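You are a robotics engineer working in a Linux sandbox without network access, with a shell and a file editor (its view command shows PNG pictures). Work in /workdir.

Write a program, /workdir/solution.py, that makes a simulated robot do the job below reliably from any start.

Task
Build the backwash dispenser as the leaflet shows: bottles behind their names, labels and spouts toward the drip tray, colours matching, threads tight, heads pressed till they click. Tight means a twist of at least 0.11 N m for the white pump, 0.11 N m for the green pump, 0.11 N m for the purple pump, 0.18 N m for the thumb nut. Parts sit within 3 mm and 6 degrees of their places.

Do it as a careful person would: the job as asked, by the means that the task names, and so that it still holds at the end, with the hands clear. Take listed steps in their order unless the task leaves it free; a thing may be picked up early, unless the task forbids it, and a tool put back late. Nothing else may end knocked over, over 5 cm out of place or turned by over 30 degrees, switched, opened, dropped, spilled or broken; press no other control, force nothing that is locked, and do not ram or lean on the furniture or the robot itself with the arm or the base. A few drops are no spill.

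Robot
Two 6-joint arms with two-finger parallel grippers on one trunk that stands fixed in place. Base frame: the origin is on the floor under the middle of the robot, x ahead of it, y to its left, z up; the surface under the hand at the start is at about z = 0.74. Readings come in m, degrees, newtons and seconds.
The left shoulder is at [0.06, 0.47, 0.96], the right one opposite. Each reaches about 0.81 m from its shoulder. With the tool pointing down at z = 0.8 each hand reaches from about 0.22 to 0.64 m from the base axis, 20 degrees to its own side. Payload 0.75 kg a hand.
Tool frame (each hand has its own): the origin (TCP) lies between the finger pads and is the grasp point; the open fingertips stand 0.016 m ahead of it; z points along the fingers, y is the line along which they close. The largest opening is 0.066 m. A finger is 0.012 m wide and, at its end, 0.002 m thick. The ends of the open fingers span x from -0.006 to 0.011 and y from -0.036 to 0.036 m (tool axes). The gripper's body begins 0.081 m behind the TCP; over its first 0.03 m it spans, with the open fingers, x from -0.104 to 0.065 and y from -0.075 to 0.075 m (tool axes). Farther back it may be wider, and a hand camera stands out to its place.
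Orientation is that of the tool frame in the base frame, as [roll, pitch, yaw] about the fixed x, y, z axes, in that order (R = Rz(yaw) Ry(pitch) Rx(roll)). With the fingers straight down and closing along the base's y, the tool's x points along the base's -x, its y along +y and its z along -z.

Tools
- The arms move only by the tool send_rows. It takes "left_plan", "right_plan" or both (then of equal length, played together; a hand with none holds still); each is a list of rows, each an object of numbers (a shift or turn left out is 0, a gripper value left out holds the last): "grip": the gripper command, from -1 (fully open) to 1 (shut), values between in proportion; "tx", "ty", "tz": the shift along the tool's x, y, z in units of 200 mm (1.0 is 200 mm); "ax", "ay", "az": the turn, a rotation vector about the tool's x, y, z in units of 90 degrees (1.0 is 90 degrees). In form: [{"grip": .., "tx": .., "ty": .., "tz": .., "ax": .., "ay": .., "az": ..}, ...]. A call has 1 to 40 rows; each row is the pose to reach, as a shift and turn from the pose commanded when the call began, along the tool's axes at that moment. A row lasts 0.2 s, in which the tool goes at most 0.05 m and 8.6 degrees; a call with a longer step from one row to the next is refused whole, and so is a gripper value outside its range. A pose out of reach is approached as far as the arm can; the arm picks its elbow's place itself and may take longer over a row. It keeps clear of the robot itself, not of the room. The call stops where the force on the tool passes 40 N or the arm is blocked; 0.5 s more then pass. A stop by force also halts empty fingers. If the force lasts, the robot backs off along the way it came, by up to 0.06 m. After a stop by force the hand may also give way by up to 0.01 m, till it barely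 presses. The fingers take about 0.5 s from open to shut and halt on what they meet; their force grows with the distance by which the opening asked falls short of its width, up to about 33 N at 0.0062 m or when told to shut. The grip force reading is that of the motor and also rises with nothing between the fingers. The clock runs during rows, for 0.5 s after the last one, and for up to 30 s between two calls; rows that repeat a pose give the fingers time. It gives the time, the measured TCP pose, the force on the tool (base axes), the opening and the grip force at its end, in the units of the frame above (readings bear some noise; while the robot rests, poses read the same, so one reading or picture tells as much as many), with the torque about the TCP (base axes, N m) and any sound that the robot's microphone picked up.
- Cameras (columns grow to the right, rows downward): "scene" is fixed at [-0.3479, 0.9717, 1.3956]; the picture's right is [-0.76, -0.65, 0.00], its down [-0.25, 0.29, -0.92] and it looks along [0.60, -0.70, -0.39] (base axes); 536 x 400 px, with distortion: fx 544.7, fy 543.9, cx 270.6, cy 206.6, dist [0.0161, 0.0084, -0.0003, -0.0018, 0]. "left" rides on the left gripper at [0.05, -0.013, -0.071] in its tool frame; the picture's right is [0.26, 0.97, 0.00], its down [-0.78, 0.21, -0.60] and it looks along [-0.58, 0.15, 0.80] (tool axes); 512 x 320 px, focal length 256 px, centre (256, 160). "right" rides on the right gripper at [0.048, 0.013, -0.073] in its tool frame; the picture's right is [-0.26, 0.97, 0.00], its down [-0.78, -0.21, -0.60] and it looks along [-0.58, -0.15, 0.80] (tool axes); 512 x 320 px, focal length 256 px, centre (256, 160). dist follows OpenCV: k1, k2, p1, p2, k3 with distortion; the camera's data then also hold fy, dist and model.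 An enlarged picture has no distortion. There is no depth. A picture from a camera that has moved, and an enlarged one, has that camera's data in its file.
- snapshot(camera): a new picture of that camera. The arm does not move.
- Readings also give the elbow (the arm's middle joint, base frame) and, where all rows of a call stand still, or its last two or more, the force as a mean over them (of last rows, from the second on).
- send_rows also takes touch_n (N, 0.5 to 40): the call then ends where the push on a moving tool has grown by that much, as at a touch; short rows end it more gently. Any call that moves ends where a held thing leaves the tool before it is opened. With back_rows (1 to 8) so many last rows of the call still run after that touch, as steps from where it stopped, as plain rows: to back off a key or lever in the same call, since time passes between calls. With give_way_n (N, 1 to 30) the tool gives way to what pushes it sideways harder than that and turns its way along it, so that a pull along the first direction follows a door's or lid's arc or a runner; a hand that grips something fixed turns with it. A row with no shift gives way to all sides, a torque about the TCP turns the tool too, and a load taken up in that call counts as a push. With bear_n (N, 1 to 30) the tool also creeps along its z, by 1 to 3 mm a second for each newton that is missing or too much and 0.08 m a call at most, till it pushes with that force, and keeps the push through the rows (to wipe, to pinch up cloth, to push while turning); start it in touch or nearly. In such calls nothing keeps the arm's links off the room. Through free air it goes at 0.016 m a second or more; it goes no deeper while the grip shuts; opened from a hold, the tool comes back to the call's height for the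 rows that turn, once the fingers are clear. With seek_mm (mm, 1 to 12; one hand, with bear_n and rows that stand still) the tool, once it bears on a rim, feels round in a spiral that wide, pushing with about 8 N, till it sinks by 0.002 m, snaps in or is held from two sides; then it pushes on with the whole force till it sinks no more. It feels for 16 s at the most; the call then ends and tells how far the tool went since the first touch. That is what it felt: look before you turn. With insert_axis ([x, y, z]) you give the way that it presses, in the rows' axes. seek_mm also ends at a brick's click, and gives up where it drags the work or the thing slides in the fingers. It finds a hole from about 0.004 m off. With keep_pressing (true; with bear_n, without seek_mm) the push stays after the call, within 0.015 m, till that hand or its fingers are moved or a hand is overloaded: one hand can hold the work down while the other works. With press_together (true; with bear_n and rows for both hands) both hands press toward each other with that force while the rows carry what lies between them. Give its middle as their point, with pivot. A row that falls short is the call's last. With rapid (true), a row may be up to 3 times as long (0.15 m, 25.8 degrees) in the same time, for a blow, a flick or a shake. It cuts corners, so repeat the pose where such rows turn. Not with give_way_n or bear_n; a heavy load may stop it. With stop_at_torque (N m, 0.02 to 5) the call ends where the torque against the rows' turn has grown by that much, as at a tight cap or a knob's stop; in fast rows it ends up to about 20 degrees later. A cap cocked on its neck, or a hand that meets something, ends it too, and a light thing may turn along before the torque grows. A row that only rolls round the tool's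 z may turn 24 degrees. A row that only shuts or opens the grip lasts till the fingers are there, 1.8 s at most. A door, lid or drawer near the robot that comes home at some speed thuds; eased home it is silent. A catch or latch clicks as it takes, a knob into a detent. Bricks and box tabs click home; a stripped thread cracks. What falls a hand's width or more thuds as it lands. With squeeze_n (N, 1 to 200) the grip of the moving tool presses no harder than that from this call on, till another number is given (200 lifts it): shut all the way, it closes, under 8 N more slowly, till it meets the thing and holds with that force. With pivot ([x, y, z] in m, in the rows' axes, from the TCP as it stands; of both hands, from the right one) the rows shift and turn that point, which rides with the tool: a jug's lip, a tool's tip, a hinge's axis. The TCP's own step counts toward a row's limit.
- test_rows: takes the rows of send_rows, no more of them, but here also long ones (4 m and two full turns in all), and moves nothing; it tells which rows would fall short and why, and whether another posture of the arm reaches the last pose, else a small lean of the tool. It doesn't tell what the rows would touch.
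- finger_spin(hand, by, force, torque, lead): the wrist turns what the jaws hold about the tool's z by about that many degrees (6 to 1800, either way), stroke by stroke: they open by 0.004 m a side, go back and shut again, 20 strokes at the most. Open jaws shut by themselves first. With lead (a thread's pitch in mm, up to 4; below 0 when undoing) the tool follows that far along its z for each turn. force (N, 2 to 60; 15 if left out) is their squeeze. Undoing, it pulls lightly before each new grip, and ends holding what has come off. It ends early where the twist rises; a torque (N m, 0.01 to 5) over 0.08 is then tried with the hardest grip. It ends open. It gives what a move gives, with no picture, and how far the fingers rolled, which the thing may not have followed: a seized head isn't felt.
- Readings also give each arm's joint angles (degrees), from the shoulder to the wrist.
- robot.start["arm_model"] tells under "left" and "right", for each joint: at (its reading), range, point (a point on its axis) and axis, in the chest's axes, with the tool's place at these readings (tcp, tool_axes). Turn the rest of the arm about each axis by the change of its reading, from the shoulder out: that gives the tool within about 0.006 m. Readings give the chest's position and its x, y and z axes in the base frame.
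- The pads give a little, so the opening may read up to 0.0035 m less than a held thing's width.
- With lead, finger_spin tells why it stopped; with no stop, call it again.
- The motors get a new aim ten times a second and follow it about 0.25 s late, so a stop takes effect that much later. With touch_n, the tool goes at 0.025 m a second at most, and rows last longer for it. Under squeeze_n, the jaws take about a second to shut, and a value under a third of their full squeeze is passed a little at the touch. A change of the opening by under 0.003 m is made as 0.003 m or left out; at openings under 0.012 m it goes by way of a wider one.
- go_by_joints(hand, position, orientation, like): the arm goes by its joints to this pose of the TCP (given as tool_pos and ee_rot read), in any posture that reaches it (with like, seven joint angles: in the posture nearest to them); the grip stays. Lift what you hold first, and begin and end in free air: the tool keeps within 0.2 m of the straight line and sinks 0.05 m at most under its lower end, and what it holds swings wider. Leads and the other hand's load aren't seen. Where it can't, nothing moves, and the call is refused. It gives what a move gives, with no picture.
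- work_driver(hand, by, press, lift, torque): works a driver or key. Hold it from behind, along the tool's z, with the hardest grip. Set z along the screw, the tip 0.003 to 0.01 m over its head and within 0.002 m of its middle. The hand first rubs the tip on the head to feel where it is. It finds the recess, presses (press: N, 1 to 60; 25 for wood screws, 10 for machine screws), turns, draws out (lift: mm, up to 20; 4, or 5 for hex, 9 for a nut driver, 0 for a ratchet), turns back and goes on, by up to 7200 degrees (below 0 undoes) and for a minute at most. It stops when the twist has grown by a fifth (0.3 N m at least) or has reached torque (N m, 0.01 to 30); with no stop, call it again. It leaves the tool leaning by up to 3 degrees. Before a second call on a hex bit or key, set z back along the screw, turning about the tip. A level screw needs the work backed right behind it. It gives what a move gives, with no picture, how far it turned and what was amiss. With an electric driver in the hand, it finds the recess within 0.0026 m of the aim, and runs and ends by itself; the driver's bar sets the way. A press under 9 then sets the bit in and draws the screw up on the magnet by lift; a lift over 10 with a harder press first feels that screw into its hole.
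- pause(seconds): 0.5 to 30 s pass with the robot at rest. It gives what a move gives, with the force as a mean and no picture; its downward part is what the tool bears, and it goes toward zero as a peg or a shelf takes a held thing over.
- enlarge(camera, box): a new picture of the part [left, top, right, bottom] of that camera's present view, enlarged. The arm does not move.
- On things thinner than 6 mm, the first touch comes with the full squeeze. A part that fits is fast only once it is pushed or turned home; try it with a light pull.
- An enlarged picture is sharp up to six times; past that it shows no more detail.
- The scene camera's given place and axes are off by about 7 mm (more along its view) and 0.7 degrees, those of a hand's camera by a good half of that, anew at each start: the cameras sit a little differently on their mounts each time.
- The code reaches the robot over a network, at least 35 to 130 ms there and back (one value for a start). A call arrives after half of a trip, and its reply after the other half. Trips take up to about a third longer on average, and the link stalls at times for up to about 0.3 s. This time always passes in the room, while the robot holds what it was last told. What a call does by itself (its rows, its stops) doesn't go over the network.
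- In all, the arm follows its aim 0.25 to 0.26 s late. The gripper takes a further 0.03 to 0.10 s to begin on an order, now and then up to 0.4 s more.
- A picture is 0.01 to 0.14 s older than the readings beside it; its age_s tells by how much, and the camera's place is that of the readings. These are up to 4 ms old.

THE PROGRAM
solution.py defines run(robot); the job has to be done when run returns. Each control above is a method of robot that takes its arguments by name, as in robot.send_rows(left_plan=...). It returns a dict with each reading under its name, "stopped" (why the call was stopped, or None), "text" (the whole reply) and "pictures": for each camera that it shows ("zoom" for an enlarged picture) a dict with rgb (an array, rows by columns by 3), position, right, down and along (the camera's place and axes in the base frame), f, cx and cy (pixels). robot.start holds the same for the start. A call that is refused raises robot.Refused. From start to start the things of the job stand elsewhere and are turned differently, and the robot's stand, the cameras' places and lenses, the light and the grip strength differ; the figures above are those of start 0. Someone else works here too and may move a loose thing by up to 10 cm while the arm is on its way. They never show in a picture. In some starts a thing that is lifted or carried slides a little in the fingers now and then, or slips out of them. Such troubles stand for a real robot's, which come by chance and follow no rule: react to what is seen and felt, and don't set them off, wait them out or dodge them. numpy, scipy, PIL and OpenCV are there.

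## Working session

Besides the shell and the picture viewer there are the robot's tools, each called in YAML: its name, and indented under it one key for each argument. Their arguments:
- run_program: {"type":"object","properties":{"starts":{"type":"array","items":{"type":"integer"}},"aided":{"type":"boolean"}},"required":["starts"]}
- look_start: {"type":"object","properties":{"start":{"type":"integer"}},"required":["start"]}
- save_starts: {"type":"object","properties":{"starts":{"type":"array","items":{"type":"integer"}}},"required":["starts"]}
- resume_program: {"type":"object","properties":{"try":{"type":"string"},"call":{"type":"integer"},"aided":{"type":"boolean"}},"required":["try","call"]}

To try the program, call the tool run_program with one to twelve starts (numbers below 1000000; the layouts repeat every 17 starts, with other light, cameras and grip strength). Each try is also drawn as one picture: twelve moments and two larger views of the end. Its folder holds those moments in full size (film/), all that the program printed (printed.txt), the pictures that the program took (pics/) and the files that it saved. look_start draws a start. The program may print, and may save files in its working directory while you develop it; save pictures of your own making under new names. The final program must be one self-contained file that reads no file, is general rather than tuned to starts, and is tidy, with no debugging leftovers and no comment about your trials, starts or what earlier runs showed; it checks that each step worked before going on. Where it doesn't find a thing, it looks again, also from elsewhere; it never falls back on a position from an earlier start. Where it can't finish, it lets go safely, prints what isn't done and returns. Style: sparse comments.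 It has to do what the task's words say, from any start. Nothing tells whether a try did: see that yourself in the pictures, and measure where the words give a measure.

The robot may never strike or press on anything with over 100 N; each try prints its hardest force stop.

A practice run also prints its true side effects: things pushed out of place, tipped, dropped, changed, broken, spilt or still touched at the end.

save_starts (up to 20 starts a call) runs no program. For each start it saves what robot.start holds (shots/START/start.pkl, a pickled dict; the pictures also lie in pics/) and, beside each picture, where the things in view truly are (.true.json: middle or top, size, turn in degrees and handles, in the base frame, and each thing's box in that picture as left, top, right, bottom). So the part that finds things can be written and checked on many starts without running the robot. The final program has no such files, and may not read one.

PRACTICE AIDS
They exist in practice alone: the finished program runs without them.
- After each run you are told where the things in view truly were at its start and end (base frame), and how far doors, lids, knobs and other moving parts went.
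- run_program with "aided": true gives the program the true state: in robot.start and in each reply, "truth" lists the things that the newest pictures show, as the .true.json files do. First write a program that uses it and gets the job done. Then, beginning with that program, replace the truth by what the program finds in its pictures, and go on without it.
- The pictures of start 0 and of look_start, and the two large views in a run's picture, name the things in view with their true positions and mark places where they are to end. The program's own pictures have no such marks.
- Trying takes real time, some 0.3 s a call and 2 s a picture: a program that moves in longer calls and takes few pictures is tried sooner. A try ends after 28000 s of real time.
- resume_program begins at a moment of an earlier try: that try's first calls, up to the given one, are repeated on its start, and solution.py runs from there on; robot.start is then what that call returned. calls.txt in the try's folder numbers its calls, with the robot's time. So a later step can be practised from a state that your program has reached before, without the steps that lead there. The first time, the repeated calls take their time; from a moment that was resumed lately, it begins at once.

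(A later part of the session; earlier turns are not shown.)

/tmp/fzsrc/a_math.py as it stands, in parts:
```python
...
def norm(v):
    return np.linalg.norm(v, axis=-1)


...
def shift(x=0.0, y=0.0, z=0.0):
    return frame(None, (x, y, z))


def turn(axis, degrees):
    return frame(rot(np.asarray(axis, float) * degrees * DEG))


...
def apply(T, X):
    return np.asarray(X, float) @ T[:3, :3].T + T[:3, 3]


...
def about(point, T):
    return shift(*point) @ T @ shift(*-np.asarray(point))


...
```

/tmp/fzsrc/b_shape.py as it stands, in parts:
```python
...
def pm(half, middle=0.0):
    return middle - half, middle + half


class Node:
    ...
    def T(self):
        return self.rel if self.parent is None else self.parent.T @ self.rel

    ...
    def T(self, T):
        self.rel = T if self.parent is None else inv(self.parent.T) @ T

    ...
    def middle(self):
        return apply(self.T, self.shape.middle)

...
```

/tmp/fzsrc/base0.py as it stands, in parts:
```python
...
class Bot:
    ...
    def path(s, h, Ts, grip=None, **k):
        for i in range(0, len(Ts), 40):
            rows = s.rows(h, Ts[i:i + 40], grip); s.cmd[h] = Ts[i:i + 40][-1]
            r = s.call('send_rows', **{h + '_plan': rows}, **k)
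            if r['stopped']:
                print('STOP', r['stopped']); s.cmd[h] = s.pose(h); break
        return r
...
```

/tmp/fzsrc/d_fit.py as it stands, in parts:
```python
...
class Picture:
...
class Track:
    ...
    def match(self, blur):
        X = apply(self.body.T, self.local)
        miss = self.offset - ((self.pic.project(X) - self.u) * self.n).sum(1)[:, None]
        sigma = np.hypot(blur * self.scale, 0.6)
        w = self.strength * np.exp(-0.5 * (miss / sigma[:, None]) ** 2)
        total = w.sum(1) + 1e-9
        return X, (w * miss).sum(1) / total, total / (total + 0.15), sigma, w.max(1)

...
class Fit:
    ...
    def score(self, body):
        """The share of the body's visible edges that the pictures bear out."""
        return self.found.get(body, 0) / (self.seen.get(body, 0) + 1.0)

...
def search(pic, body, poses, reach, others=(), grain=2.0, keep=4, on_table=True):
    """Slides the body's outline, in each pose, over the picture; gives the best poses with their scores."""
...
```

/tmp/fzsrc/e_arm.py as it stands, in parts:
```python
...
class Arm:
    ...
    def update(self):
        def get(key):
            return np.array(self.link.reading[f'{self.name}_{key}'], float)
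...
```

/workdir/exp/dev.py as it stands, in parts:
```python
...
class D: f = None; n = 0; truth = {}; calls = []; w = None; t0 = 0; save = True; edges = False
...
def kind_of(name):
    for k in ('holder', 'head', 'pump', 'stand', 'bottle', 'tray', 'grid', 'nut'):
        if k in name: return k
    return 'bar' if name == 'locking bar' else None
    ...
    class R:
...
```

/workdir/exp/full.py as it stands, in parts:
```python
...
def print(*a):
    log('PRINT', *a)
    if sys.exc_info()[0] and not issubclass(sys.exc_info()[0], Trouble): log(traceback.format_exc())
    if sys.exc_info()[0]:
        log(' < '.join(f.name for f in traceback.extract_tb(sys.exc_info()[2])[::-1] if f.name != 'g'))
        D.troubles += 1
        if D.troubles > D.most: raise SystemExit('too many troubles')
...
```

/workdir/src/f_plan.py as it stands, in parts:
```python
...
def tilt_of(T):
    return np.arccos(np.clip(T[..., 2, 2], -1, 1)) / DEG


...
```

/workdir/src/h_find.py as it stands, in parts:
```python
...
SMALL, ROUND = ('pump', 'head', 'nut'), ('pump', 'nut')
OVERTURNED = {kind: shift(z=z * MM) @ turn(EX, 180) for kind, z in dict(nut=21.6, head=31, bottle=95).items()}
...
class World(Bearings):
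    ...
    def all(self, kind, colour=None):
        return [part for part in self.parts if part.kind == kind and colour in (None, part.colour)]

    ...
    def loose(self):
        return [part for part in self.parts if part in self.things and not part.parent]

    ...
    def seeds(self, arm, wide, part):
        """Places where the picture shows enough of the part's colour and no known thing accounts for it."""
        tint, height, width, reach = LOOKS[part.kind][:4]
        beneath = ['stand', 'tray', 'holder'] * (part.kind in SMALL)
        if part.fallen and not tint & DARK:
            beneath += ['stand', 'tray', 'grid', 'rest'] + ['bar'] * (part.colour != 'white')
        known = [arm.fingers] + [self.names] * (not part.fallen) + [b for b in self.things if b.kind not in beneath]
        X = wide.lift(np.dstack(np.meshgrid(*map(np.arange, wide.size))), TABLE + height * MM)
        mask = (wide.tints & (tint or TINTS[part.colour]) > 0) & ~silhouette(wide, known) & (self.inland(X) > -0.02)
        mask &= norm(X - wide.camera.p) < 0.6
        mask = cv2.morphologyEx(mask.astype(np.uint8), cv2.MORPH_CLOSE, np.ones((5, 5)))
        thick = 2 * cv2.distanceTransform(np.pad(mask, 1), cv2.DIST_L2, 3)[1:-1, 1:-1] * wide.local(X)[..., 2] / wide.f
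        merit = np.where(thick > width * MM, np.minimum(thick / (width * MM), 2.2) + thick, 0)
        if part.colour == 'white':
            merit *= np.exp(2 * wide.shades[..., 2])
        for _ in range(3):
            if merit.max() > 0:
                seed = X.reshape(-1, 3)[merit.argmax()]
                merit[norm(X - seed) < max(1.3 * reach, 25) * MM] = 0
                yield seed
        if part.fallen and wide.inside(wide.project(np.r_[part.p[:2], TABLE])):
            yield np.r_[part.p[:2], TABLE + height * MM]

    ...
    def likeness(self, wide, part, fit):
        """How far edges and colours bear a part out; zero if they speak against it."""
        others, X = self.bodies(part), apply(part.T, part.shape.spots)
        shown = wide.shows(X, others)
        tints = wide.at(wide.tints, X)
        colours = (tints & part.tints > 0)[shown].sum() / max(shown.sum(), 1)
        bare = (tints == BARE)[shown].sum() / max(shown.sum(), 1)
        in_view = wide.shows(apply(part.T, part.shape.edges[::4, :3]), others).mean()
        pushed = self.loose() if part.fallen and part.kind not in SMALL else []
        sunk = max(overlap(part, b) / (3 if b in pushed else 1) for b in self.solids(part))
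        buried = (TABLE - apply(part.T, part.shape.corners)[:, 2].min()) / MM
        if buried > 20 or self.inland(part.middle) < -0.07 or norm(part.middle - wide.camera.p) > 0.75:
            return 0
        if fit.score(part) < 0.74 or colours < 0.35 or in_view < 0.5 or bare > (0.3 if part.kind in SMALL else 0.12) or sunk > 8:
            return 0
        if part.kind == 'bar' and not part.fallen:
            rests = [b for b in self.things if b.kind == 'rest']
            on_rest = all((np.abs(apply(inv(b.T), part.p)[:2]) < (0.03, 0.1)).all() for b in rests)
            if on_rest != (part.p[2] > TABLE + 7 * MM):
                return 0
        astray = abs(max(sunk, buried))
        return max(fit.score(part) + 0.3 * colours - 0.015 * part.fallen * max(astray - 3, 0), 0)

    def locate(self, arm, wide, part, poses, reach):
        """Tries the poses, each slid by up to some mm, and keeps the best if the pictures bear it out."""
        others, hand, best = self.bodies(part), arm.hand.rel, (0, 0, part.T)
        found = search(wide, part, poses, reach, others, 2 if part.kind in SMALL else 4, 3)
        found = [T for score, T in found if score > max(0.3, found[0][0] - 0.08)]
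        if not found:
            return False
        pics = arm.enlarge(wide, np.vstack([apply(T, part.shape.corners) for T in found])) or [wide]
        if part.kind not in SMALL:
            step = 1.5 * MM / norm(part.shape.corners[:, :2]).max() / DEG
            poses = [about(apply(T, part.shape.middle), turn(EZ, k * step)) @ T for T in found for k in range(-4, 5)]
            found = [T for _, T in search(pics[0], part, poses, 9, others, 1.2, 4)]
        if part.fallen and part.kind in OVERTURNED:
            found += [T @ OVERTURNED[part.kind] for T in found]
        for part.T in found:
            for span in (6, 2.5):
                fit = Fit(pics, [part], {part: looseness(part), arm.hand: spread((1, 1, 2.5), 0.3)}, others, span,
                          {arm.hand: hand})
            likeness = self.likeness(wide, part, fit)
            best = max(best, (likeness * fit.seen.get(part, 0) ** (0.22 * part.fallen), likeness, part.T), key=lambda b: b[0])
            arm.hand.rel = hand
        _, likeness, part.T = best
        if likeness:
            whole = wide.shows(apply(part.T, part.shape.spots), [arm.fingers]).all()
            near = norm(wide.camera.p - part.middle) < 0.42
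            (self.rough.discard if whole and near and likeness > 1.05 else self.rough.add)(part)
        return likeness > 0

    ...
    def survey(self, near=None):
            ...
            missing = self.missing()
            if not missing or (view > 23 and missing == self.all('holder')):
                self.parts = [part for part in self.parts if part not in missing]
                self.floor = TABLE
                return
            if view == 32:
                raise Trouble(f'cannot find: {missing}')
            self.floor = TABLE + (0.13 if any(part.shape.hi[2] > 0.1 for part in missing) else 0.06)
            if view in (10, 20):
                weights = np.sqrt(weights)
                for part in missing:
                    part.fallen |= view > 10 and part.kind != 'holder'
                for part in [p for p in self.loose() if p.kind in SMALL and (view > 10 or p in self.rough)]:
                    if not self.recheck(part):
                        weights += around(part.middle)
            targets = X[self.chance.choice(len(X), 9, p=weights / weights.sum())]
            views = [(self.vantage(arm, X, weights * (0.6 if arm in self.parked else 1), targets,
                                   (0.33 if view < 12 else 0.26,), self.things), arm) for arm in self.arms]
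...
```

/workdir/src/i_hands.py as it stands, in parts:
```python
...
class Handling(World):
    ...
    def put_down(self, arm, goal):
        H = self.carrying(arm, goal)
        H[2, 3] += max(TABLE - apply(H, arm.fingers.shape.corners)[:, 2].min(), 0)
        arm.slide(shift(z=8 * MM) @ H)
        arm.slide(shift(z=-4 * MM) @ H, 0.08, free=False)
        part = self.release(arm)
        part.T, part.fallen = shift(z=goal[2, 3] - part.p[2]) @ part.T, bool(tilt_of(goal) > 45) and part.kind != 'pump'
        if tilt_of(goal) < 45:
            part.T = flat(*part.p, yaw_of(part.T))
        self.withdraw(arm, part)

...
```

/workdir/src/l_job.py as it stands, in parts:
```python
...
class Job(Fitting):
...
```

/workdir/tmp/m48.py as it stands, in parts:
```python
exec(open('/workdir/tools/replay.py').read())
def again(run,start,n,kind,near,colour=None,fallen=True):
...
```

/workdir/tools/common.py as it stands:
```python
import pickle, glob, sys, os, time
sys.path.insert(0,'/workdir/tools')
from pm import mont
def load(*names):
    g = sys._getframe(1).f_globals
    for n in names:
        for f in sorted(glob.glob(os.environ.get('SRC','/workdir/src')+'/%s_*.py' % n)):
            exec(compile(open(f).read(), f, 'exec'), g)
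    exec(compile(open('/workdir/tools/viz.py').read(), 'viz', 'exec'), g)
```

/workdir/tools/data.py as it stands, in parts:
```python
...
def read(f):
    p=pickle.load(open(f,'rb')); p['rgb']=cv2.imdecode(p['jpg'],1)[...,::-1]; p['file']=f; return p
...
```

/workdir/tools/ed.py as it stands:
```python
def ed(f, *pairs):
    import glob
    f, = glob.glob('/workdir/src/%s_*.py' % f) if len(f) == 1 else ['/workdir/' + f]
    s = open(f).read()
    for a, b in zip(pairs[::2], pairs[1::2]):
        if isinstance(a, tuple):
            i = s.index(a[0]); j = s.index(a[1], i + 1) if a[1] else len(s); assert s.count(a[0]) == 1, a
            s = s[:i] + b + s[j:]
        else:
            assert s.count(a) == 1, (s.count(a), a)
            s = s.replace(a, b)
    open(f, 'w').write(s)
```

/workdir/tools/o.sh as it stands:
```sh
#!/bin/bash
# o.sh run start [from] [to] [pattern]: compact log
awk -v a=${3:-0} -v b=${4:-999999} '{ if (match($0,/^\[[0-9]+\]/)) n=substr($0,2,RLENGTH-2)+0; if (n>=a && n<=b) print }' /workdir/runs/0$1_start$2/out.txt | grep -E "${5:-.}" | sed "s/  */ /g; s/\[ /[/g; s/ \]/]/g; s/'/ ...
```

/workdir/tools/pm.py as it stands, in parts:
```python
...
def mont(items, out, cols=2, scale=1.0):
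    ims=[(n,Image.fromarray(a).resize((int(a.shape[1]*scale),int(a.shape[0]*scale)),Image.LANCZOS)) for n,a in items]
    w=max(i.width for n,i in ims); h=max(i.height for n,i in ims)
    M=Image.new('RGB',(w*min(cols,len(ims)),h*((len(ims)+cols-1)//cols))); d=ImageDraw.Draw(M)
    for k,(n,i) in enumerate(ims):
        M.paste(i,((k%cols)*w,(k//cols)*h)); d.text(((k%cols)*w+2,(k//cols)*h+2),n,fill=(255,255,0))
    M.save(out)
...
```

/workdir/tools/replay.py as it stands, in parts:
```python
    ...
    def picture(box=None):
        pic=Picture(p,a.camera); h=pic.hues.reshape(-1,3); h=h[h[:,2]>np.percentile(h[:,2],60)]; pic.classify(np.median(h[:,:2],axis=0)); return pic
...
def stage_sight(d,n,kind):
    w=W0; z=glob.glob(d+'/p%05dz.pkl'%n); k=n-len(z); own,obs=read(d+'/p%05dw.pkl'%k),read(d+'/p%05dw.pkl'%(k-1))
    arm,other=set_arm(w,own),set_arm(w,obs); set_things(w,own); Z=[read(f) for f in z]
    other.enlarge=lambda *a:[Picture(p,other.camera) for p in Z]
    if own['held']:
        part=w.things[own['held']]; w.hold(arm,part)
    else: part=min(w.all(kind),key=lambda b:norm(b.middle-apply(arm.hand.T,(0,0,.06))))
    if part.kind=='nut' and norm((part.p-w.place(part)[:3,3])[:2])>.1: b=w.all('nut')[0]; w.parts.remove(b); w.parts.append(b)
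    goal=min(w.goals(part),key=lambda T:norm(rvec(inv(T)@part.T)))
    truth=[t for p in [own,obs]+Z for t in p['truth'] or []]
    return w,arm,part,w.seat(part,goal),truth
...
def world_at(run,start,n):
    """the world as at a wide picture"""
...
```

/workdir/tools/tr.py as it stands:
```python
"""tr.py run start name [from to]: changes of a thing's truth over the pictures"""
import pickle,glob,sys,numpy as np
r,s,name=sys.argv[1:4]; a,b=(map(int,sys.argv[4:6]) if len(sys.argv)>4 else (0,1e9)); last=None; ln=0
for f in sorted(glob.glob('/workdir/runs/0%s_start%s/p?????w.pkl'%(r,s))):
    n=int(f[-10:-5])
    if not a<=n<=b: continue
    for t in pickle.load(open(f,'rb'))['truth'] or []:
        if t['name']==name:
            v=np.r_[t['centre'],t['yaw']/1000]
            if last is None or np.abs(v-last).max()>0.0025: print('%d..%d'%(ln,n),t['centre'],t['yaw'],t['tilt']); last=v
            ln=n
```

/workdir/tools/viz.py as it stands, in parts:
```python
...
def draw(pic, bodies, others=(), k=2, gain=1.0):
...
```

View /workdir/tmp/a.png

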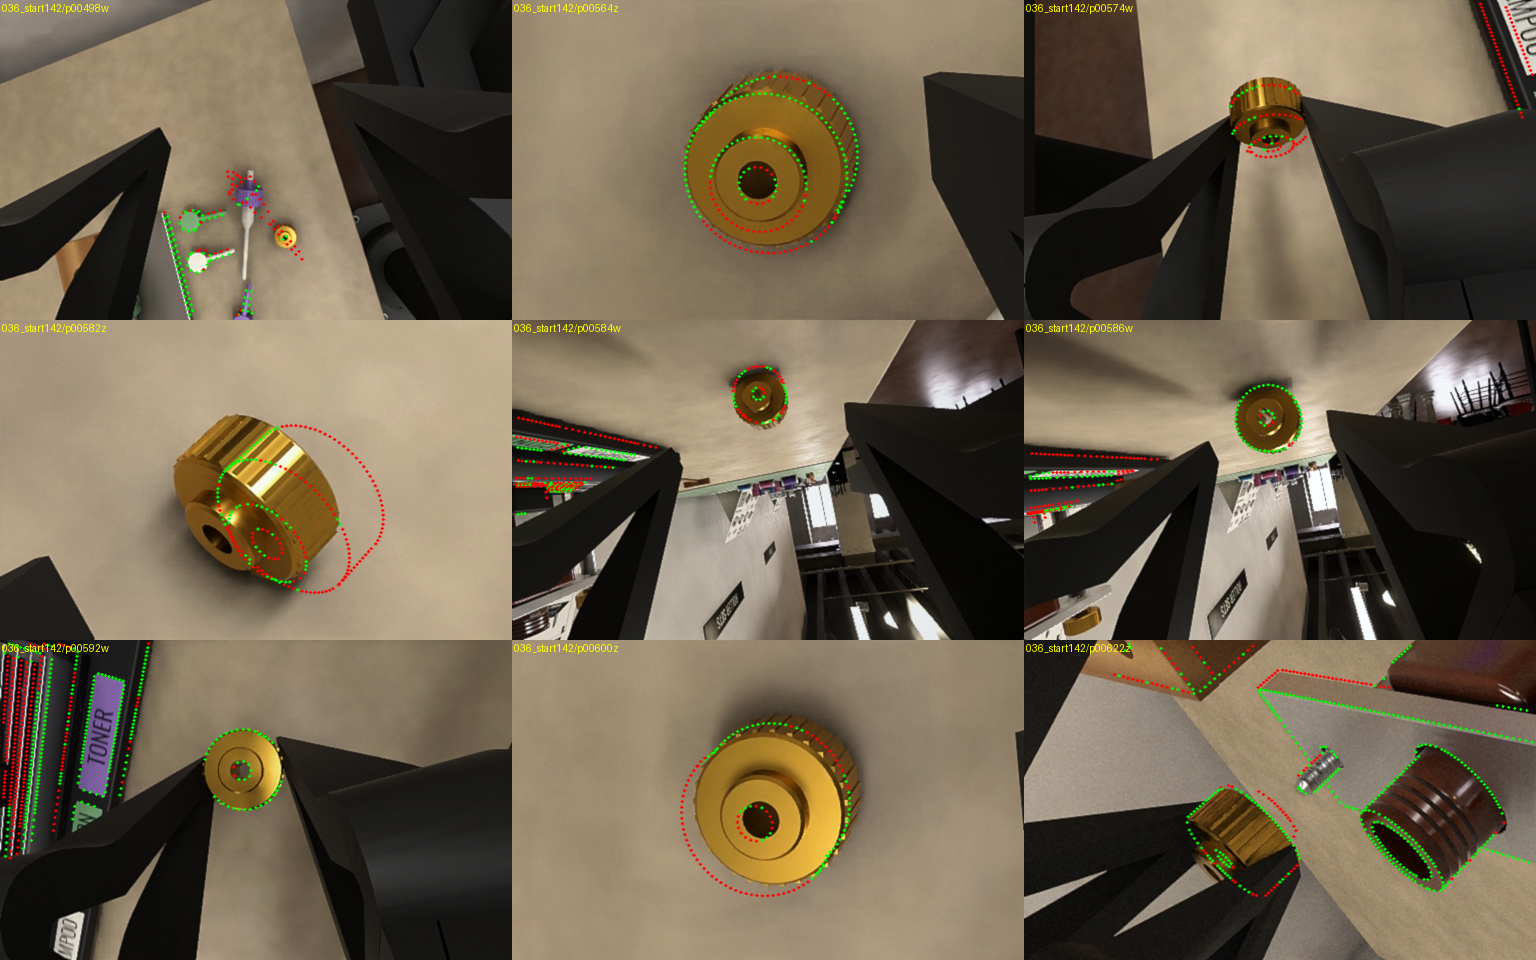

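```bash
cd /workdir && cat > tmp/m49.py <<'E'
exec(open('/workdir/tmp/m48.py').read().split("if __name__")[0])
def recheck(run,start,n,kind,near,fallen=True,show=True):
    w,arm=world_at(run,start,n); d='/workdir/runs/%03d_start%d/'%(run,start); Z=read(d+'p%05dz.pkl'%(n+1))
    arm.enlarge=lambda *a:[Picture(Z,arm.camera)]
    p=min(w.all(kind),key=lambda b:norm(b.middle[:2]-near)); p.fallen=fallen; w.rough=set(); ims=[]
    lk=Job.likeness
    def l(wide,part,fit):
        r=lk(w,wide,part,fit)
        if show: print('   ',(part.middle*1000).round(),part.T[:3,2].round(2),'score %.2f seen %.1f like %.2f'%(fit.score(part),fit.seen.get(part,0),r)); ims.append(('%.2f'%r,draw(Picture(Z,arm.camera),[part],[],1,.8)))
        return r
    w.likeness=l; w.view=lambda part:(arm,arm.picture()); r=w.recheck(p); print(n,r,(p.middle*1000).round(),p.T[:3,2].round(2)); return ims
if __name__=='__main__':
    ims=recheck(36,142,581,'nut',(.296,0))+recheck(36,142,599,'nut',(.337,-.12))+recheck(36,142,563,'nut',(.314,-.36))
    mont(ims,'/workdir/tmp/a.png',3)
E
python tmp/m49.py; sed -n '/^def outline/,/^class Fit/p' src/d_fit.py
```

```text
    [298.  -2. 750.] [ 0.    0.98 -0.19] score 0.80 seen 23.5 like 0.99
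    [298.   1. 750.] [ 0.01 -0.99  0.14] score 0.87 seen 18.6 like 1.08
581 True [298.   1. 750.] [ 0.01 -0.99  0.14]
    [ 342. -123.  745.] [0.06 0.13 0.99] score 0.91 seen 17.3 like 1.19
    [ 342. -123.  748.] [-0.02 -0.   -1.  ] score 0.94 seen 23.4 like 1.24
599 True [ 342. -123.  748.] [-0.02 -0.   -1.  ]
    [ 318. -364.  746.] [ 0.    0.01 -1.  ] score 0.95 seen 23.3 like 1.25
    [ 318. -364.  743.] [-0.04 -0.12  0.99] score 0.90 seen 17.3 like 1.15
563 True [ 318. -364.  746.] [ 0.    0.01 -1.  ]
def outline(pic, body, others=(), spacing=5.0, margin=3):
    """The visible edge samples of a body: points, picture normals, polarity, weight, curve."""
    E, T = body.shape.edges, body.T
    K = inv(pic.camera.T) @ T
    c = apply(K, E[:, :3])
    z = np.maximum(c[:, 2:], 1e-3)
    t = E[:, 3:6] @ K[:3, :3].T
    step = (t[:, :2] - c[:, :2] / z * t[:, 2:]) / z * pic.f * MM
    stride = 2 ** np.clip(np.round(np.log2(spacing / (norm(step) + 1e-6))), 0, 5)
    keep = (c[:, 2] > 0.02) & (E[:, 12] % stride == 0)
    E, stride, step = E[keep], stride[keep], step[keep]
    view = unit(inv(K)[:3, 3] - E[:, :3])
    side = unit(np.cross(E[:, 3:6], view))
    facing = (side * unit(E[:, 6:9])).sum(1)
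    loose = norm(E[:, 6:9]) == 0
    side *= np.where(loose, np.sign(E[:, 9]), np.sign(facing))[:, None]
    local = E[:, :3] + side * np.abs(E[:, 9:10])
    X = apply(T, local)
    u = pic.project(X)
    n = unit(step[:, ::-1] * (1, -1))
    n *= np.sign(((pic.project(apply(T, local + side * 1e-4)) - u) * n).sum(1))[:, None]
    corner = norm(E[:, 6:9]) > 1.2
    contour = ~corner | (np.abs(facing) > 0.7)
    keep = pic.inside(u, margin) & (contour | (E[:, 9] == 0)) & (np.abs((view * E[:, 3:6]).sum(1)) < 0.96)
    probe = apply(T, local + unit(E[:, 6:9]) * 0.42 * np.abs(E[:, 9:10]))
    keep[keep] = ~hidden(pic.camera.p, probe[keep], [body], body)
    keep[keep] = ~hidden(pic.camera.p, X[keep], [b for b in others if b is not body], body)
    weight = E[:, 11] * np.where(contour, 1, 0.5) * np.minimum(stride, 8) / 8
    return local[keep], n[keep], (E[:, 10] * contour)[keep], weight[keep], E[keep, 13].astype(int)


def balanced(weight, n):
    """Weights under which the short ends of a long thing count nearly as much as its sides."""
    M = np.linalg.inv((n.T * weight) @ n / weight.sum() + 0.07 * np.eye(2))
    even = weight * ((n @ M) * n).sum(1)
    return even * weight.sum() / even.sum()


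def edge_peaks(pic, u, n, pol, reach):
    """Offsets and strengths of the picture's edges along each normal."""
    k = np.arange(-reach - 2, reach + 3)
    line = u[:, None] + n[:, None] * k[:, None]
    along = (n[:, ::-1] * (1.5, -1.5))[:, None]
    tone = sum(sample(pic.tone, line + s * along) for s in (-1, 0, 1)) / 3
    g = (tone[:, 2:] - tone[:, :-2]) / 2
    m = np.sqrt((g * g).mean(2))
    a, b, c = m[:, :-2], m[:, 1:-1], m[:, 2:]
    peak = (b > a) & (b >= c) & (g[:, 1:-1].sum(2) * pol[:, None] >= 0) & pic.inside(line[:, 2:-2], 1)
    offset = k[2:-2] + np.clip(0.5 * (a - c) / np.minimum(a - 2 * b + c, -1e-9), -0.5, 0.5)
    strength = peak * b * b / (b * b + 0.014 ** 2) * (0.6 + 0.4 * b / (b + 0.05))
    best = np.argsort(-strength * np.exp(-0.5 * (offset / reach) ** 2), axis=1)[:, :6]
    return np.take_along_axis(offset, best, 1), np.take_along_axis(strength, best, 1)


class Track:
    """The edges of one body in one picture, with the picture's edges near them."""

    def __init__(self, pic, body, others, reach):
        self.pic, self.body = pic, body
        self.local, self.n, pol, self.weight, self.curve = outline(pic, body, others)
        if len(self.local):
            X = apply(body.T, self.local)
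            self.u = pic.project(X)
            self.scale = pic.f * MM / pic.local(X)[:, 2]
            pixels = int(np.clip(reach * np.median(self.scale), 4, 70))
            self.offset, self.strength = edge_peaks(pic, self.u, self.n, pol, pixels)

    def match(self, blur):
        X = apply(self.body.T, self.local)
        miss = self.offset - ((self.pic.project(X) - self.u) * self.n).sum(1)[:, None]
        sigma = np.hypot(blur * self.scale, 0.6)
        w = self.strength * np.exp(-0.5 * (miss / sigma[:, None]) ** 2)
        total = w.sum(1) + 1e-9
        return X, (w * miss).sum(1) / total, total / (total + 0.15), sigma, w.max(1)

    def equations(self, nodes, blur):
        """The normal equations, allowing for each edge being drawn a little off as a whole."""
        X, miss, trust, sigma, _ = self.match(blur)
        c = self.pic.local(X)
        g = np.c_[self.n, -(self.n * c[:, :2]).sum(1) / c[:, 2]] * self.pic.f / c[:, 2:]
        g = g @ self.pic.camera.T[:3, :3].T
        J = np.zeros((len(X), 6 * len(nodes)))
        for i, node in enumerate(nodes):
            sign = (node in self.body.chain()) - (node in self.pic.camera.chain())
            if sign:
                J[:, 6 * i:6 * i + 6] = sign * np.c_[g, np.cross(X - node.p, g)] @ reframe(node.T)
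        A, w = np.c_[J, miss], 0.4 * trust * self.weight / sigma ** 2 * max(1, blur / 0.4) ** 2
        starts = np.unique(self.curve, return_index=True)[1]
        sums = np.add.reduceat(A * w[:, None], starts)
        slack = np.add.reduceat(w, starts) + 1 / np.hypot(0.15 * self.scale[starts], 0.2) ** 2
        N = (A.T * w) @ A - (sums.T / slack) @ sums
        return N[:-1, :-1], N[:-1, -1]


class Fit:
```

View /workdir/tmp/a.png

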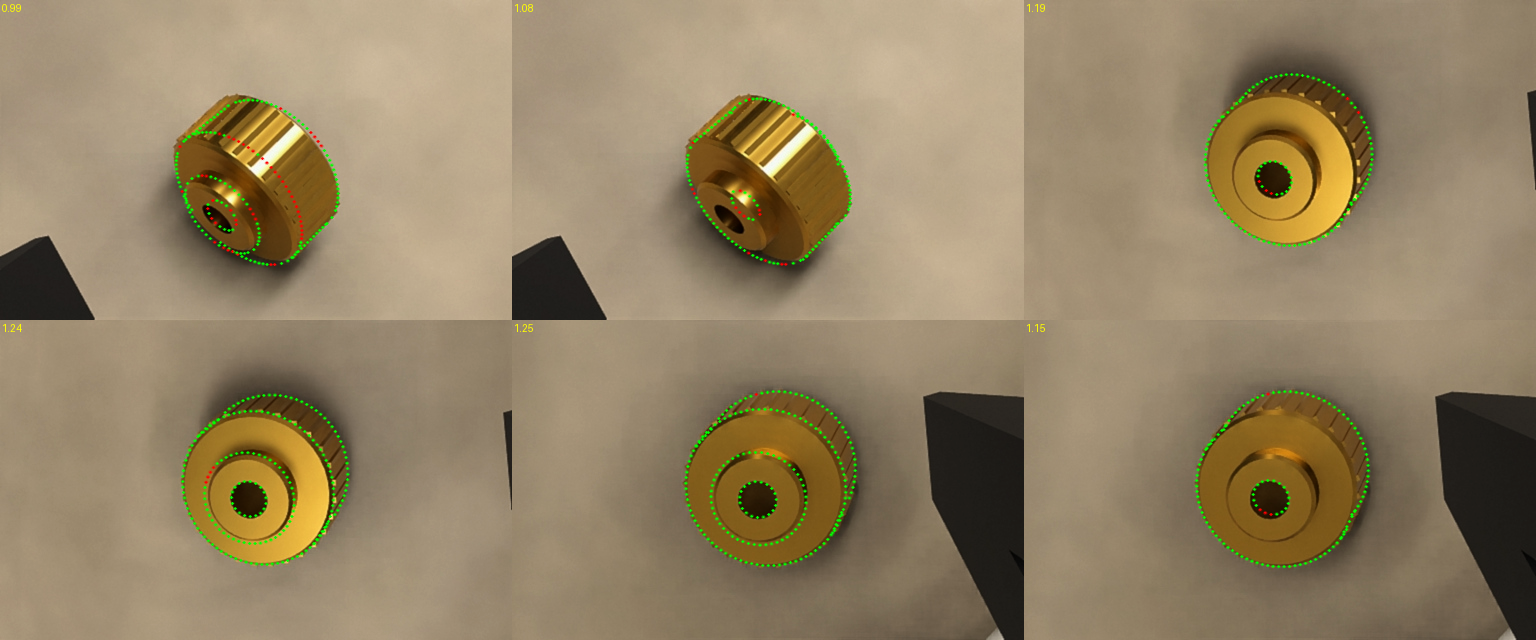

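```bash
cd /workdir && cat > tmp/ed50.py <<'E'
from ed import ed
ed('h', """            found += [T @ OVERTURNED[part.kind] for T in found]
""", """            found += [T @ OVERTURNED[part.kind] for T in found]
            found += [about(apply(T, part.shape.middle), turn(axis, angle)) @ T
                      for T in found for axis in (EX, EY, EZ) for angle in pm(0.2 / part.shape.radius)]
""",
"""        pushed = self.loose() if part.fallen and part.kind not in SMALL else []
""", """        pushed = [b for b in self.loose() if part.fallen and (part.kind not in SMALL or b.colour != part.colour)]
""",
"""        known = [arm.fingers] + [self.names] * (not part.fallen) + [b for b in self.things if b.kind not in beneath]
""", """        beneath += ['pump', 'head'] * (part.kind == 'nut')
        known = [arm.fingers] + [self.names] * (not part.fallen) + [b for b in self.things if b.kind not in beneath]
""",
"""            if view in (10, 20):
""", """            if view == 3 and near is not None:
                self.rough.update(p for p in self.loose() if norm((p.middle - near)[:2]) < 0.12)
            if view in (10, 20):
""")
ed('i', """        part.T, part.fallen = shift(z=goal[2, 3] - part.p[2]) @ part.T, bool(tilt_of(goal) > 45) and part.kind != 'pump'
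""", """        part.T = shift(z=goal[2, 3] - part.p[2]) @ part.T
        part.fallen = part.kind != 'pump' and bool(tilt_of(goal) > 45) or part.fallen and part.kind == 'nut'
""")
E
PYTHONPATH=tools python tmp/ed50.py; cat > tmp/m50.py <<'E'
exec(open('/workdir/tmp/m49.py').read().split("if __name__")[0].replace('"if __name__"','"if __na"+"me__"') if 0 else open('/workdir/tools/replay.py').read())
import os,time
kind=sys.argv[1]; k=0
for f in sorted(glob.glob('/workdir/runs/03[3-9]_start*/out.txt')):
    run,start=map(int,re.findall(r'(\d+)_start(\d+)',f)[0]); d=f[:-7]
    for l in open(f):
        m=re.match(r'\[(\d+)\] recheck \(True, (\w+ )?%s,'%kind,l)
        if not m: continue
        n=int(m[1])-1
        if not os.path.exists(d+'p%05dw.pkl'%n) or not os.path.exists(d+'p%05dz.pkl'%(n+1)): continue
        near=np.array(re.search(r"'\[(.*?)\]",l)[1].split(),float)[:2]/1000
        P=read(d+'p%05dw.pkl'%n); t=min([t for t in P['truth'] if kind_of(t['name'])==kind],key=lambda t:norm(t['centre'][:2]-near))
        k+=1
        if t['tilt']<5 and k%4: continue
        w,arm=world_at(run,start,n); Z=read(d+'p%05dz.pkl'%(n+1)); arm.enlarge=lambda *a:[Picture(Z,arm.camera)]
        p=min(w.all(kind),key=lambda b:norm(b.p[:2]-near)); p.fallen=True; w.rough=set(); R=[]
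        def lk(wide,part,fit):
            r=Job.likeness(w,wide,part,fit); R.append((r*fit.seen.get(part,0)**.22,r,part.T[:3,2])); return r
        w.likeness=lk; w.view=lambda part:(arm,arm.picture()); t0=time.time(); r=w.recheck(p); b=max(R,key=lambda x:x[0]); o=max([x for x in R if x[2]@b[2]<0],key=lambda x:x[0])
        print(run,start,n,r,'truth',t['tilt'],'mine %.0f'%tilt_of(p.T),'like %.2f vs %.2f ratio %.2f'%(b[1],o[1],b[0]/(o[0]+1e-3)),'%.1fs'%(time.time()-t0),'BAD'*int(abs(t['tilt']-tilt_of(p.T))>12),flush=True)
E
export OMP_NUM_THREADS=1; (python tmp/m50.py nut > tmp/n.txt 2>&1 &  python tmp/m50.py head > tmp/h.txt 2>&1; wait); cat tmp/n.txt tmp/h.txt
```

```text
34 119 575 True truth 0 mine 2 like 1.23 vs 0.00 ratio 2220.20 0.3s 
Traceback (most recent call last):
  File "/workdir/tmp/m50.py", line 12, in <module>
    P=read(d+'p%05dw.pkl'%n); t=min([t for t in P['truth'] if kind_of(t['name'])==kind],key=lambda t:norm(t['centre'][:2]-near))
                                ~~~^^^^^^^^^^^^^^^^^^^^^^^^^^^^^^^^^^^^^^^^^^^^^^^^^^^^^^^^^^^^^^^^^^^^^^^^^^^^^^^^^^^^^^^^^^^^^
ValueError: min() iterable argument is empty
33 108 850 True truth 0 mine 6 like 1.24 vs 1.13 ratio 1.07 0.3s 
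33 115 186 True truth 0 mine 1 like 1.13 vs 1.08 ratio 1.03 0.2s 
34 119 144 True truth 0 mine 4 like 1.24 vs 1.08 ratio 1.10 0.2s 
35 127 105 True truth 0 mine 1 like 1.24 vs 0.00 ratio 2435.71 0.3s 
35 128 516 True truth 0 mine 1 like 1.23 vs 0.00 ratio 2368.06 0.3s 
35 128 623 True truth 0 mine 6 like 1.21 vs 1.08 ratio 1.09 0.3s 
35 128 825 True truth 0 mine 1 like 1.26 vs 0.00 ratio 2499.89 0.4s 
35 128 1027 True truth 0 mine 1 like 1.21 vs 0.00 ratio 2356.43 0.3s 
35 128 1165 True truth 0 mine 6 like 1.22 vs 1.08 ratio 1.10 0.3s 
35 130 127 True truth 0 mine 1 like 1.21 vs 0.00 ratio 2397.00 0.5s 
35 130 562 True truth 0 mine 1 like 1.24 vs 1.10 ratio 1.11 0.3s 
35 130 666 True truth 0 mine 1 like 1.18 vs 0.00 ratio 2308.26 0.2s 
35 130 833 True truth 0 mine 1 like 1.24 vs 0.00 ratio 2445.19 0.4s 
35 132 1474 True truth 180 mine 178 like 1.25 vs 0.00 ratio 2556.87 0.3s 
35 132 1497 True truth 81 mine 82 like 1.23 vs 0.00 ratio 2404.90 0.2s 
35 132 1516 True truth 81 mine 84 like 1.18 vs 0.00 ratio 2367.22 0.2s 
35 135 128 True truth 0 mine 1 like 1.24 vs 0.00 ratio 2419.92 0.2s 
35 135 1524 True truth 0 mine 10 like 0.97 vs 0.00 ratio 1919.73 0.6s 
35 135 1598 True truth 81 mine 81 like 1.24 vs 0.00 ratio 2555.52 0.5s 
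36 137 1159 True truth 0 mine 1 like 1.23 vs 0.00 ratio 2435.82 0.2s 
36 139 117 True truth 0 mine 0 like 1.24 vs 0.00 ratio 2433.60 0.2s 
36 141 1335 False truth 6 mine 5 like 0.00 vs 0.00 ratio 0.00 1.6s 
36 142 558 True truth 0 mine 1 like 1.25 vs 0.00 ratio 2438.77 0.3s 
```

```bash
cd /workdir && sed -i "s/key=lambda t:norm(t\['centre'\]\[:2\]-near))/key=lambda t:norm(t['centre'][:2]-near),default=dict(tilt=0))/; s/k%4/k%2/" tmp/m50.py && export OMP_NUM_THREADS=1 && python tmp/m50.py nut
```

```text
33 115 165 True truth 0 mine 1 like 1.24 vs 1.05 ratio 1.11 0.2s 
34 119 575 True truth 0 mine 2 like 1.23 vs 0.00 ratio 2220.20 0.3s 
34 120 606 True truth 133 mine 132 like 1.17 vs 1.14 ratio 1.05 0.3s 
34 120 695 True truth 142 mine 166 like 1.06 vs 0.97 ratio 1.17 0.3s BAD
34 123 124 True truth 0 mine 5 like 1.21 vs 1.06 ratio 1.07 0.2s 
34 133 103 True truth 0 mine 0 like 1.25 vs 1.05 ratio 1.11 0.2s 
34 134 119 True truth 0 mine 2 like 1.24 vs 1.05 ratio 1.11 0.2s 
35 124 118 True truth 0 mine 2 like 1.24 vs 1.07 ratio 1.09 0.2s 
35 128 346 True truth 0 mine 3 like 1.25 vs 1.04 ratio 1.12 0.2s 
35 128 537 True truth 0 mine 2 like 1.25 vs 0.00 ratio 2327.67 0.2s 
35 128 638 True truth 0 mine 1 like 1.25 vs 0.00 ratio 2333.41 0.2s 
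35 128 752 True truth 0 mine 1 like 1.24 vs 0.00 ratio 2340.94 0.2s 
35 128 844 True truth 0 mine 0 like 1.24 vs 1.04 ratio 1.12 0.2s 
35 128 1162 True truth 0 mine 1 like 1.24 vs 0.00 ratio 2326.19 0.2s 
35 128 1293 True truth 0 mine 1 like 1.24 vs 0.00 ratio 2323.96 0.2s 
35 130 460 True truth 0 mine 6 like 1.09 vs 0.00 ratio 1991.92 0.3s 
35 130 565 True truth 0 mine 1 like 1.24 vs 1.08 ratio 1.06 0.2s 
35 130 657 True truth 0 mine 2 like 1.16 vs 0.89 ratio 1.21 0.2s 
35 130 762 True truth 0 mine 3 like 1.24 vs 1.06 ratio 1.10 0.2s 
35 130 851 True truth 0 mine 1 like 1.25 vs 1.05 ratio 1.11 0.2s 
36 137 499 True truth 0 mine 1 like 1.25 vs 0.00 ratio 2331.87 0.2s 
36 139 580 True truth 0 mine 1 like 1.25 vs 1.12 ratio 1.04 0.2s 
36 140 469 True truth 0 mine 1 like 1.24 vs 1.04 ratio 1.11 0.3s 
36 142 563 True truth 180 mine 179 like 1.25 vs 1.16 ratio 1.16 0.2s 
36 142 581 True truth 90 mine 89 like 1.24 vs 1.12 ratio 1.14 0.2s 
36 142 599 True truth 180 mine 179 like 1.25 vs 1.19 ratio 1.12 0.2s 
```

```bash
cd /workdir && sed -i 's/(0.22 \* part.fallen)/(0.15 * part.fallen)/' src/h_find.py; W=180 tools/o.sh 36 137 1040 1260 "plan|haul|recheck|PRINT|STEP|take" | cut -c1-180; python tools/tr.py 36 137 'pump holder'; W=180 tools/o.sh 36 137 1700 1735 | cut -c1-180
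```

```text
[1048] STEP install (green pump,) True ([0.587, 0.106, 0.839], [0.77, 0.909], 124.0, 0) clock 1638.3 real 1625
[1110] STEP screw (green pump,) True ([0.586, 0.106, 0.833], [0.764, 0.903], 147.0, 0) clock 1756.2 real 1751
[1117] take (True, holder, gap 7.8 of 7.4, [0.04 0.01 -0.9] mm [0.1 -0.1 0.15] deg)
[1119] haul ([-1.2 -2. -0.03] mm [0.2 0.04 -0.76] deg, ([-2.6, -2.2, -0.8]), np.float64(7.8))
[1124] recheck (True, holder, False, [696.8 -186.4 739.9] yaw -4.3 tilt 0.1)
[1128] recheck (False, purple pump, False, [729.2 -205.3 765.7] yaw 107.6 tilt 76.1)
[1131] recheck (True, purple pump, False, [731. -204.8 763.8] yaw 112.9 tilt 75.5)
[1131] plan None
[1134] recheck (True, purple pump, False, [732.5 -204.4 762.8] yaw 112.7 tilt 75.1)
[1140] take (True, holder, gap 7.8 of 7.4, [0.82 0.01 -0.5] mm [-0.03 -0.18 -0.3] deg)
[1142] haul ([-0.92 -2.92 -0.19] mm [0.51 0.1 -0.79] deg, ([-1.4, 0.5, -1.2]), np.float64(7.8))
[1147] recheck (True, holder, False, [713.8 -185.2 740.] yaw -29.4 tilt 0.1)
[1147] PRINT Trouble: the holder does not go where it should.
[1151] recheck (False, purple pump, True, [732.5 -204.4 762.8] yaw 112.7 tilt 75.1)
[1157] recheck (True, purple pump, False, [737. -219.8 762.9] yaw 96.1 tilt 75.8)
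[1160] recheck (True, white head, False, [603. -232.4 740.] yaw 15.1 tilt 0.0)
[1160] plan ==== white head right cost 2.2 relay grasp [1.2 0.4 21.6] yaw -160.0 tilt 165.0 lean 15/15 q [22. 53. 64. 7. 49. -13.] [52. 55. 60. -13. 59. 69.]
[1166] take (True, white head, gap 24.4 of 25.6, [-1.73 0.05 -1.08] mm [0.09 -0.31 -0.34] deg)
[1181] take (True, holder, gap 7.8 of 7.4, [1.19 0.03 -0.53] mm [0.13 0.2 -0.17] deg)
[1185] haul ([0.58 -0.24 0.05] mm [-0.23 0.07 -1.29] deg, ([0.3, -1.1, 1.1]), np.float64(7.8))
[1190] recheck (True, holder, False, [634.4 -272.1 740.] yaw -50.5 tilt 0.1)
[1194] recheck (False, purple pump, False, [677.5 -311.6 755.9] yaw 137.7 tilt 88.4)
[1197] recheck (True, purple pump, False, [674.8 -315.5 758.1] yaw 132.8 tilt 81.8)
[1197] plan ==== purple pump right cost 14.2 relay grasp [-10.8 6.2 -50.3] yaw -30.0 tilt 105.0 lean 31/32 q [6. 60. 54. 21. 39. 47.] [25. 47. 82. 45. 43. -15.]
[1204] take (True, purple pump, gap 3.9 of 5.4, [-0.69 -0.03 0.27] mm [-0.09 0.01 0.21] deg)
[1213] plan ==== purple pump right cost 4.2 direct grasp [-8.6 0. 9.7] yaw -0.0 tilt 105.0 lean 11/75 q [39. 39. 91. -3. 40. 27.] [51. 61. 55. -100. 34. -63.]
[1219] take (True, purple pump, gap 32.7 of 33.4, [-1.93 -0.06 -0.51] mm [-0.14 -0.41 0.41] deg)
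0..11 [0.702, -0.184, 0.796] -86.0 0
1115..1124 [0.697, -0.183, 0.796] -95.0 0
1138..1147 [0.712, -0.185, 0.796] -120.0 0
1179..1190 [0.634, -0.271, 0.796] -141.0 0
1750..1763 [0.709, -0.174, 0.796] -119.0 0
1771..1780 [0.696, -0.182, 0.796] -96.0 0
1788..1797 [0.707, -0.185, 0.796] -86.0 0
[1702] sink False [1.1 -0.4 5.3 0.5 -0.8 0.3] [-1.9 0.3 12.5]
[1705] measure (0.81 45, [-0.1 0.08 0.05] mm [-0.29 0.12 -0.18] deg, sd, [0.25 0.27 0.33] mm [1.02 0.6 0.9] deg, gap 24.4, ([-1.9, 0.3, 12.5]))
[1705] sight [0.4 -0.01 5.46 0.61 -0.91 0.64] sc 0.82 F [-1.9 0.3 12.5] err [-0.7 -0. -0.1] tilt 0
[1706] * send_rows snap
[1706] wiggle (([-0.7, 0.1, 0.1, 0.5, 0.1, -0.2]), array([1. , -1.1, 24.2]))
[1713] sight [-0.43 -0.23 0.76 0.46 0.04 -0.4] sc 0.84 F [3.5 -2. -0.5] err [0.1 0.3 0.4] tilt 0
[1713] STEP install (white head,) True ([0.56, 0.173, 0.901], [0.892, 0.911], -82.0, 0) clock 2659.4 real 2633
[1713] checkpoint 1713
[1713] STEP push_home (white head,) True ([0.56, 0.173, 0.901], [0.892, 0.911], -82.0, 0) clock 2659.4 real 2633
[1713] checkpoint 1713
[1713] STEP aim (white head,) True ([0.56, 0.173, 0.901], [0.892, 0.911], -82.0, 0) clock 2659.4 real 2633
[1713] checkpoint 1713
[1717] find_stand (left, 0.58, [-1.78 2.45 -0.89] mm [0.36 0.27 0.27] deg, [553.1 98.9 740.] yaw 8.4 tilt 0.0)
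[1717] examine (False, purple head)
[1717] PRINT Trouble: the purple head is off its place.
[1717] review < attempt
[1720] find_stand (left, 0.86, [0.96 0.24 1.09] mm [0.27 -0.71 0.37] deg, [553.1 98.9 740.] yaw 8.4 tilt 0.0)
[1722] find_stand (right, 0.88, [-2.19 0.6 -0.24] mm [0.22 -0.39 0.44] deg, [553.1 98.9 740.] yaw 8.4 tilt 0.0)
[1725] sight [-0.08 0.13 0.47 -0.11 1.07 1.41] sc 0.86 F [-5.2 3. -0.6] err [1.1 1. -0.5] tilt 1
[1725] examine (True, purple head)
[1725] STEP review (purple head,) True ([0.58, 0.034, 0.902], [0.892, 0.912], -81.0, 1) clock 2674.0 real 2643
[1725] checkpoint 1725
[1729] find_stand (left, 0.94, [3.94 0.43 3.83] mm [0.1 -1.01 0.35] deg, [553.1 98.9 740.] yaw 8.4 tilt 0.0)
[1731] find_stand (right, 0.89, [-1.42 0.84 -0.38] mm [0.2 -0.35 0.45] deg, [553.1 98.9 740.] yaw 8.4 tilt 0.0)
[1734] sight [0.1 0.1 0.72 0.64 -0.4 -1.47] sc 0.86 F [-2.6 0.7 0.7] err [0.1 1.5 0.3] tilt 0
[1734] examine (True, green head)
[1734] STEP review (green head,) True ([0.571, 0.103, 0.901], [0.892, 0.911], -82.0, 0) clock 2685.7 real 2651
[1734] checkpoint 1734
```

```bash
cd /workdir && W=170 tools/o.sh 36 139 185 262 | cut -c1-170 | grep -v "measure\|track"; echo; W=170 tools/o.sh 36 141 1285 1375 | cut -c1-170| grep -v "track"
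```

```text
[185] sink False [0.2 1.1 14.2 -0.1 -0.8 0.] [5.4 3.9 -0.9]
[186] wiggle (([-3.4, -2.5, 7.7, -0.4, 0.6, -0.3]), array([-1.8, -1.4, 0.6]))
[197] sink False [1. -0.1 4.3 0.7 0.1 0.] [-9.2 -8.3 10.1]
[198] wiggle (([0.8, -0.4, 3.8, -0.1, -0.2, -0.4]), array([-3.8, -3. , 6.4]))
[201] sight [1.48 -0.52 2.89 -0.06 -2.85 -0.19] sc 0.76 F [-3.8 -3. 6.4] err [0.4 5. 1.] tilt 1
[208] sight [0.1 -2.22 1.99 -0.03 -0.53 -0.2] sc 0.87 F [6.5 4.3 -1.3] err [0.6 4. 0.2] tilt 1
[212] find_stand (right, 0.87, [1.62 -0.36 0.56] mm [-0.35 0.84 0.48] deg, [526.7 -30.5 740.] yaw -2.7 tilt 0.0)
[214] find_stand (left, 0.93, [0.89 0.03 -0.7] mm [-0.12 -0.28 -0.04] deg, [526.7 -30.5 740.] yaw -2.7 tilt 0.0)
[217] sight [0.23 -1.32 3.97 -0.31 -3.06 -0.39] sc 0.79 F [5.2 2.4 -1.] err [0.3 4.9 2.1] tilt 1
[217] examine (False, grid)
[217] PRINT Trouble: the grid does not sit right.
[217] install < attempt
[221] find_stand (right, 0.89, [0.45 -0.14 0.08] mm [-0. 0.41 0.06] deg, [526.7 -30.5 740.] yaw -2.7 tilt 0.0)
[223] find_stand (left, 0.87, [0.6 0.45 -0.26] mm [-0.15 0.06 -0.17] deg, [526.7 -30.5 740.] yaw -2.7 tilt 0.0)
[226] sight [-1.79 -6.72 2.04 -0.86 0.72 -0.19] sc 0.88 F [5. 2.2 -1.1] err [0. 0.5 0.2] tilt 1
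[226] examine (False, grid)
[230] recheck (True, grid, False, [500.8 -37.3 756.8] yaw -3.3 tilt 3.6)
[230] plan ==== grid right cost 1.7 direct grasp [0. -41. 29.3] yaw 90.0 tilt 160.0 lean 20/20 q [36. 53. 60. 21. 57. 123.] [37. 52. 62. 19. 53. 124.]
[239] take (True, grid, gap 13.1 of 14.0, [1.32 -0.09 -1.8] mm [-0.5 0.9 0.03] deg)
[245] find_stand (left, 0.91, [1.28 0.19 -1.45] mm [-0.06 -0.41 -0.16] deg, [526.7 -30.5 740.] yaw -2.7 tilt 0.0)
[248] sight [1.04 2.09 43.13 0.21 -2.04 0.13] sc 0.80 F [-3.6 -3.6 0.2] err [-0.4 0.4 0.3] tilt 1
[252] sight [-0.39 -0.83 23.5 -0.12 0.01 -0.07] sc 0.82 F [-5.4 -3.8 0.] err [-0.7 -0.8 0.7] tilt 1

[1297] sink False [0.5 -0.1 6.3 -0.7 0.4 -0.5] [0.5 0.3 7.3]
[1303] sink False [-0.1 0.4 6.2 -1. 0.5 -0.6] [1.9 -1.3 5.3]
[1306] measure (0.87 42, [0.08 0.01 0.08] mm [0.94 0.42 -0.23] deg, sd, [0.2 0.26 0.23] mm [0.88 0.58 0.85] deg, gap 24.1, ([1.9, -1.3, 5.3]))
[1306] sight [-0.27 -0.01 6.07 -1.97 1.12 -0.84] sc 0.84 F [1.9 -1.3 5.3] err [-0.1 0.7 0.1] tilt 3
[1307] * send_rows snap
[1307] wiggle (([-0.6, 1. , -0. , -0. , -0.7, -0.4]), array([2. , -0.8, 17.7]))
[1314] sight [0.09 -0.38 1.04 -4.93 1.46 -0.59] sc 0.79 F [5. -3.3 0.7] err [0.4 0.7 0.1] tilt 6
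[1318] find_stand (left, 0.91, [0.65 2.25 -0.12] mm [0.04 0.2 0.35] deg, [520.5 36.2 740.] yaw 2.7 tilt 0.0)
[1320] find_stand (right, 0.93, [1.05 0.74 0.54] mm [-0.09 -0.04 0.4] deg, [520.5 36.2 740.] yaw 2.7 tilt 0.0)
[1323] sight [-0.11 -0.8 1.11 -5.3 1.5 -1.46] sc 0.91 F [4.5 -4.5 -0.3] err [0.4 0.5 0.2] tilt 6
[1323] examine (False, white head)
[1323] PRINT Trouble: the white head does not sit right.
[1323] install < attempt
[1327] find_stand (left, 0.84, [1.15 2.49 0.08] mm [0.03 -0.13 0.24] deg, [520.5 36.2 740.] yaw 2.7 tilt 0.0)
[1329] find_stand (right, 0.92, [0.55 0.98 0.72] mm [-0.04 -0.11 0.62] deg, [520.5 36.2 740.] yaw 2.7 tilt 0.0)
[1332] sight [-0.07 -0.31 0.97 -5.25 1.44 -1.59] sc 0.88 F [-5.1 2.6 -1.3] err [0.4 0.8 0.] tilt 6
[1332] examine (False, white head)
[1336] recheck (True, white head, False, [552.8 108.4 892.9] yaw 2.5 tilt 6.0)
[1336] plan ==== white head left cost 0.9 direct grasp [-6.9 1.2 18.2] yaw -10.0 tilt 150.0 lean 32/30 q [-39. 34. 74. 14. 44. 136.] [-41. 38. 68. 18. 52. 135.]
[1342] take (True, white head, gap 23.0 of 25.6, [0.5 0.04 1.08] mm [0.26 -0.11 -0.07] deg)
[1343] * send_rows pop
[1344] measure (0.90 15, [0.43 0.23 -0.16] mm [-0.25 0.35 0.7] deg, sd, [0.85 0.35 1.23] mm [1.77 4.07 1.18] deg, gap 23.0, ([-0.4, 1. , -1.]))
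[1346] measure (0.84 14, [-0.89 0.27 -0.6] mm [0.04 0.91 0.03] deg, sd, [0.7 0.38 1.39] mm [1.78 4.11 1.28] deg, gap 23.0, ([-5.3, 4.9, -1.7]))
[1348] find_stand (right, 0.94, [-2.52 2.24 0.72] mm [-0.04 -0.1 1.91] deg, [517.9 38.3 740.] yaw 4.7 tilt 0.0)
[1351] measure (0.74 35, [0.71 0.03 0.62] mm [-0.06 2.09 0.1] deg, sd, [0.25 0.38 0.3] mm [1.56 0.57 1.18] deg, gap 23.0, ([-5.8, 4.3, -1.3]))
[1351] sight [3.16 -6.54 36.12 -0.66 -3.55 -2.12] sc 0.79 F [-5.8 4.3 -1.3] err [0.7 -0.3 -4.2] tilt 2
[1355] measure (0.90 33, [0.79 -0.23 -3.12] mm [-0.57 -4.39 0.44] deg, sd, [0.27 0.3 0.28] mm [1.61 0.6 1.07] deg, gap 23.0, ([-4.2, 3.4, -0.7]))
[1355] sight [-0.78 0.36 24.07 0.31 4.19 -0.88] sc 0.90 F [-4.2 3.4 -0.7] err [-0.8 -0.1 -0.] tilt 5
```

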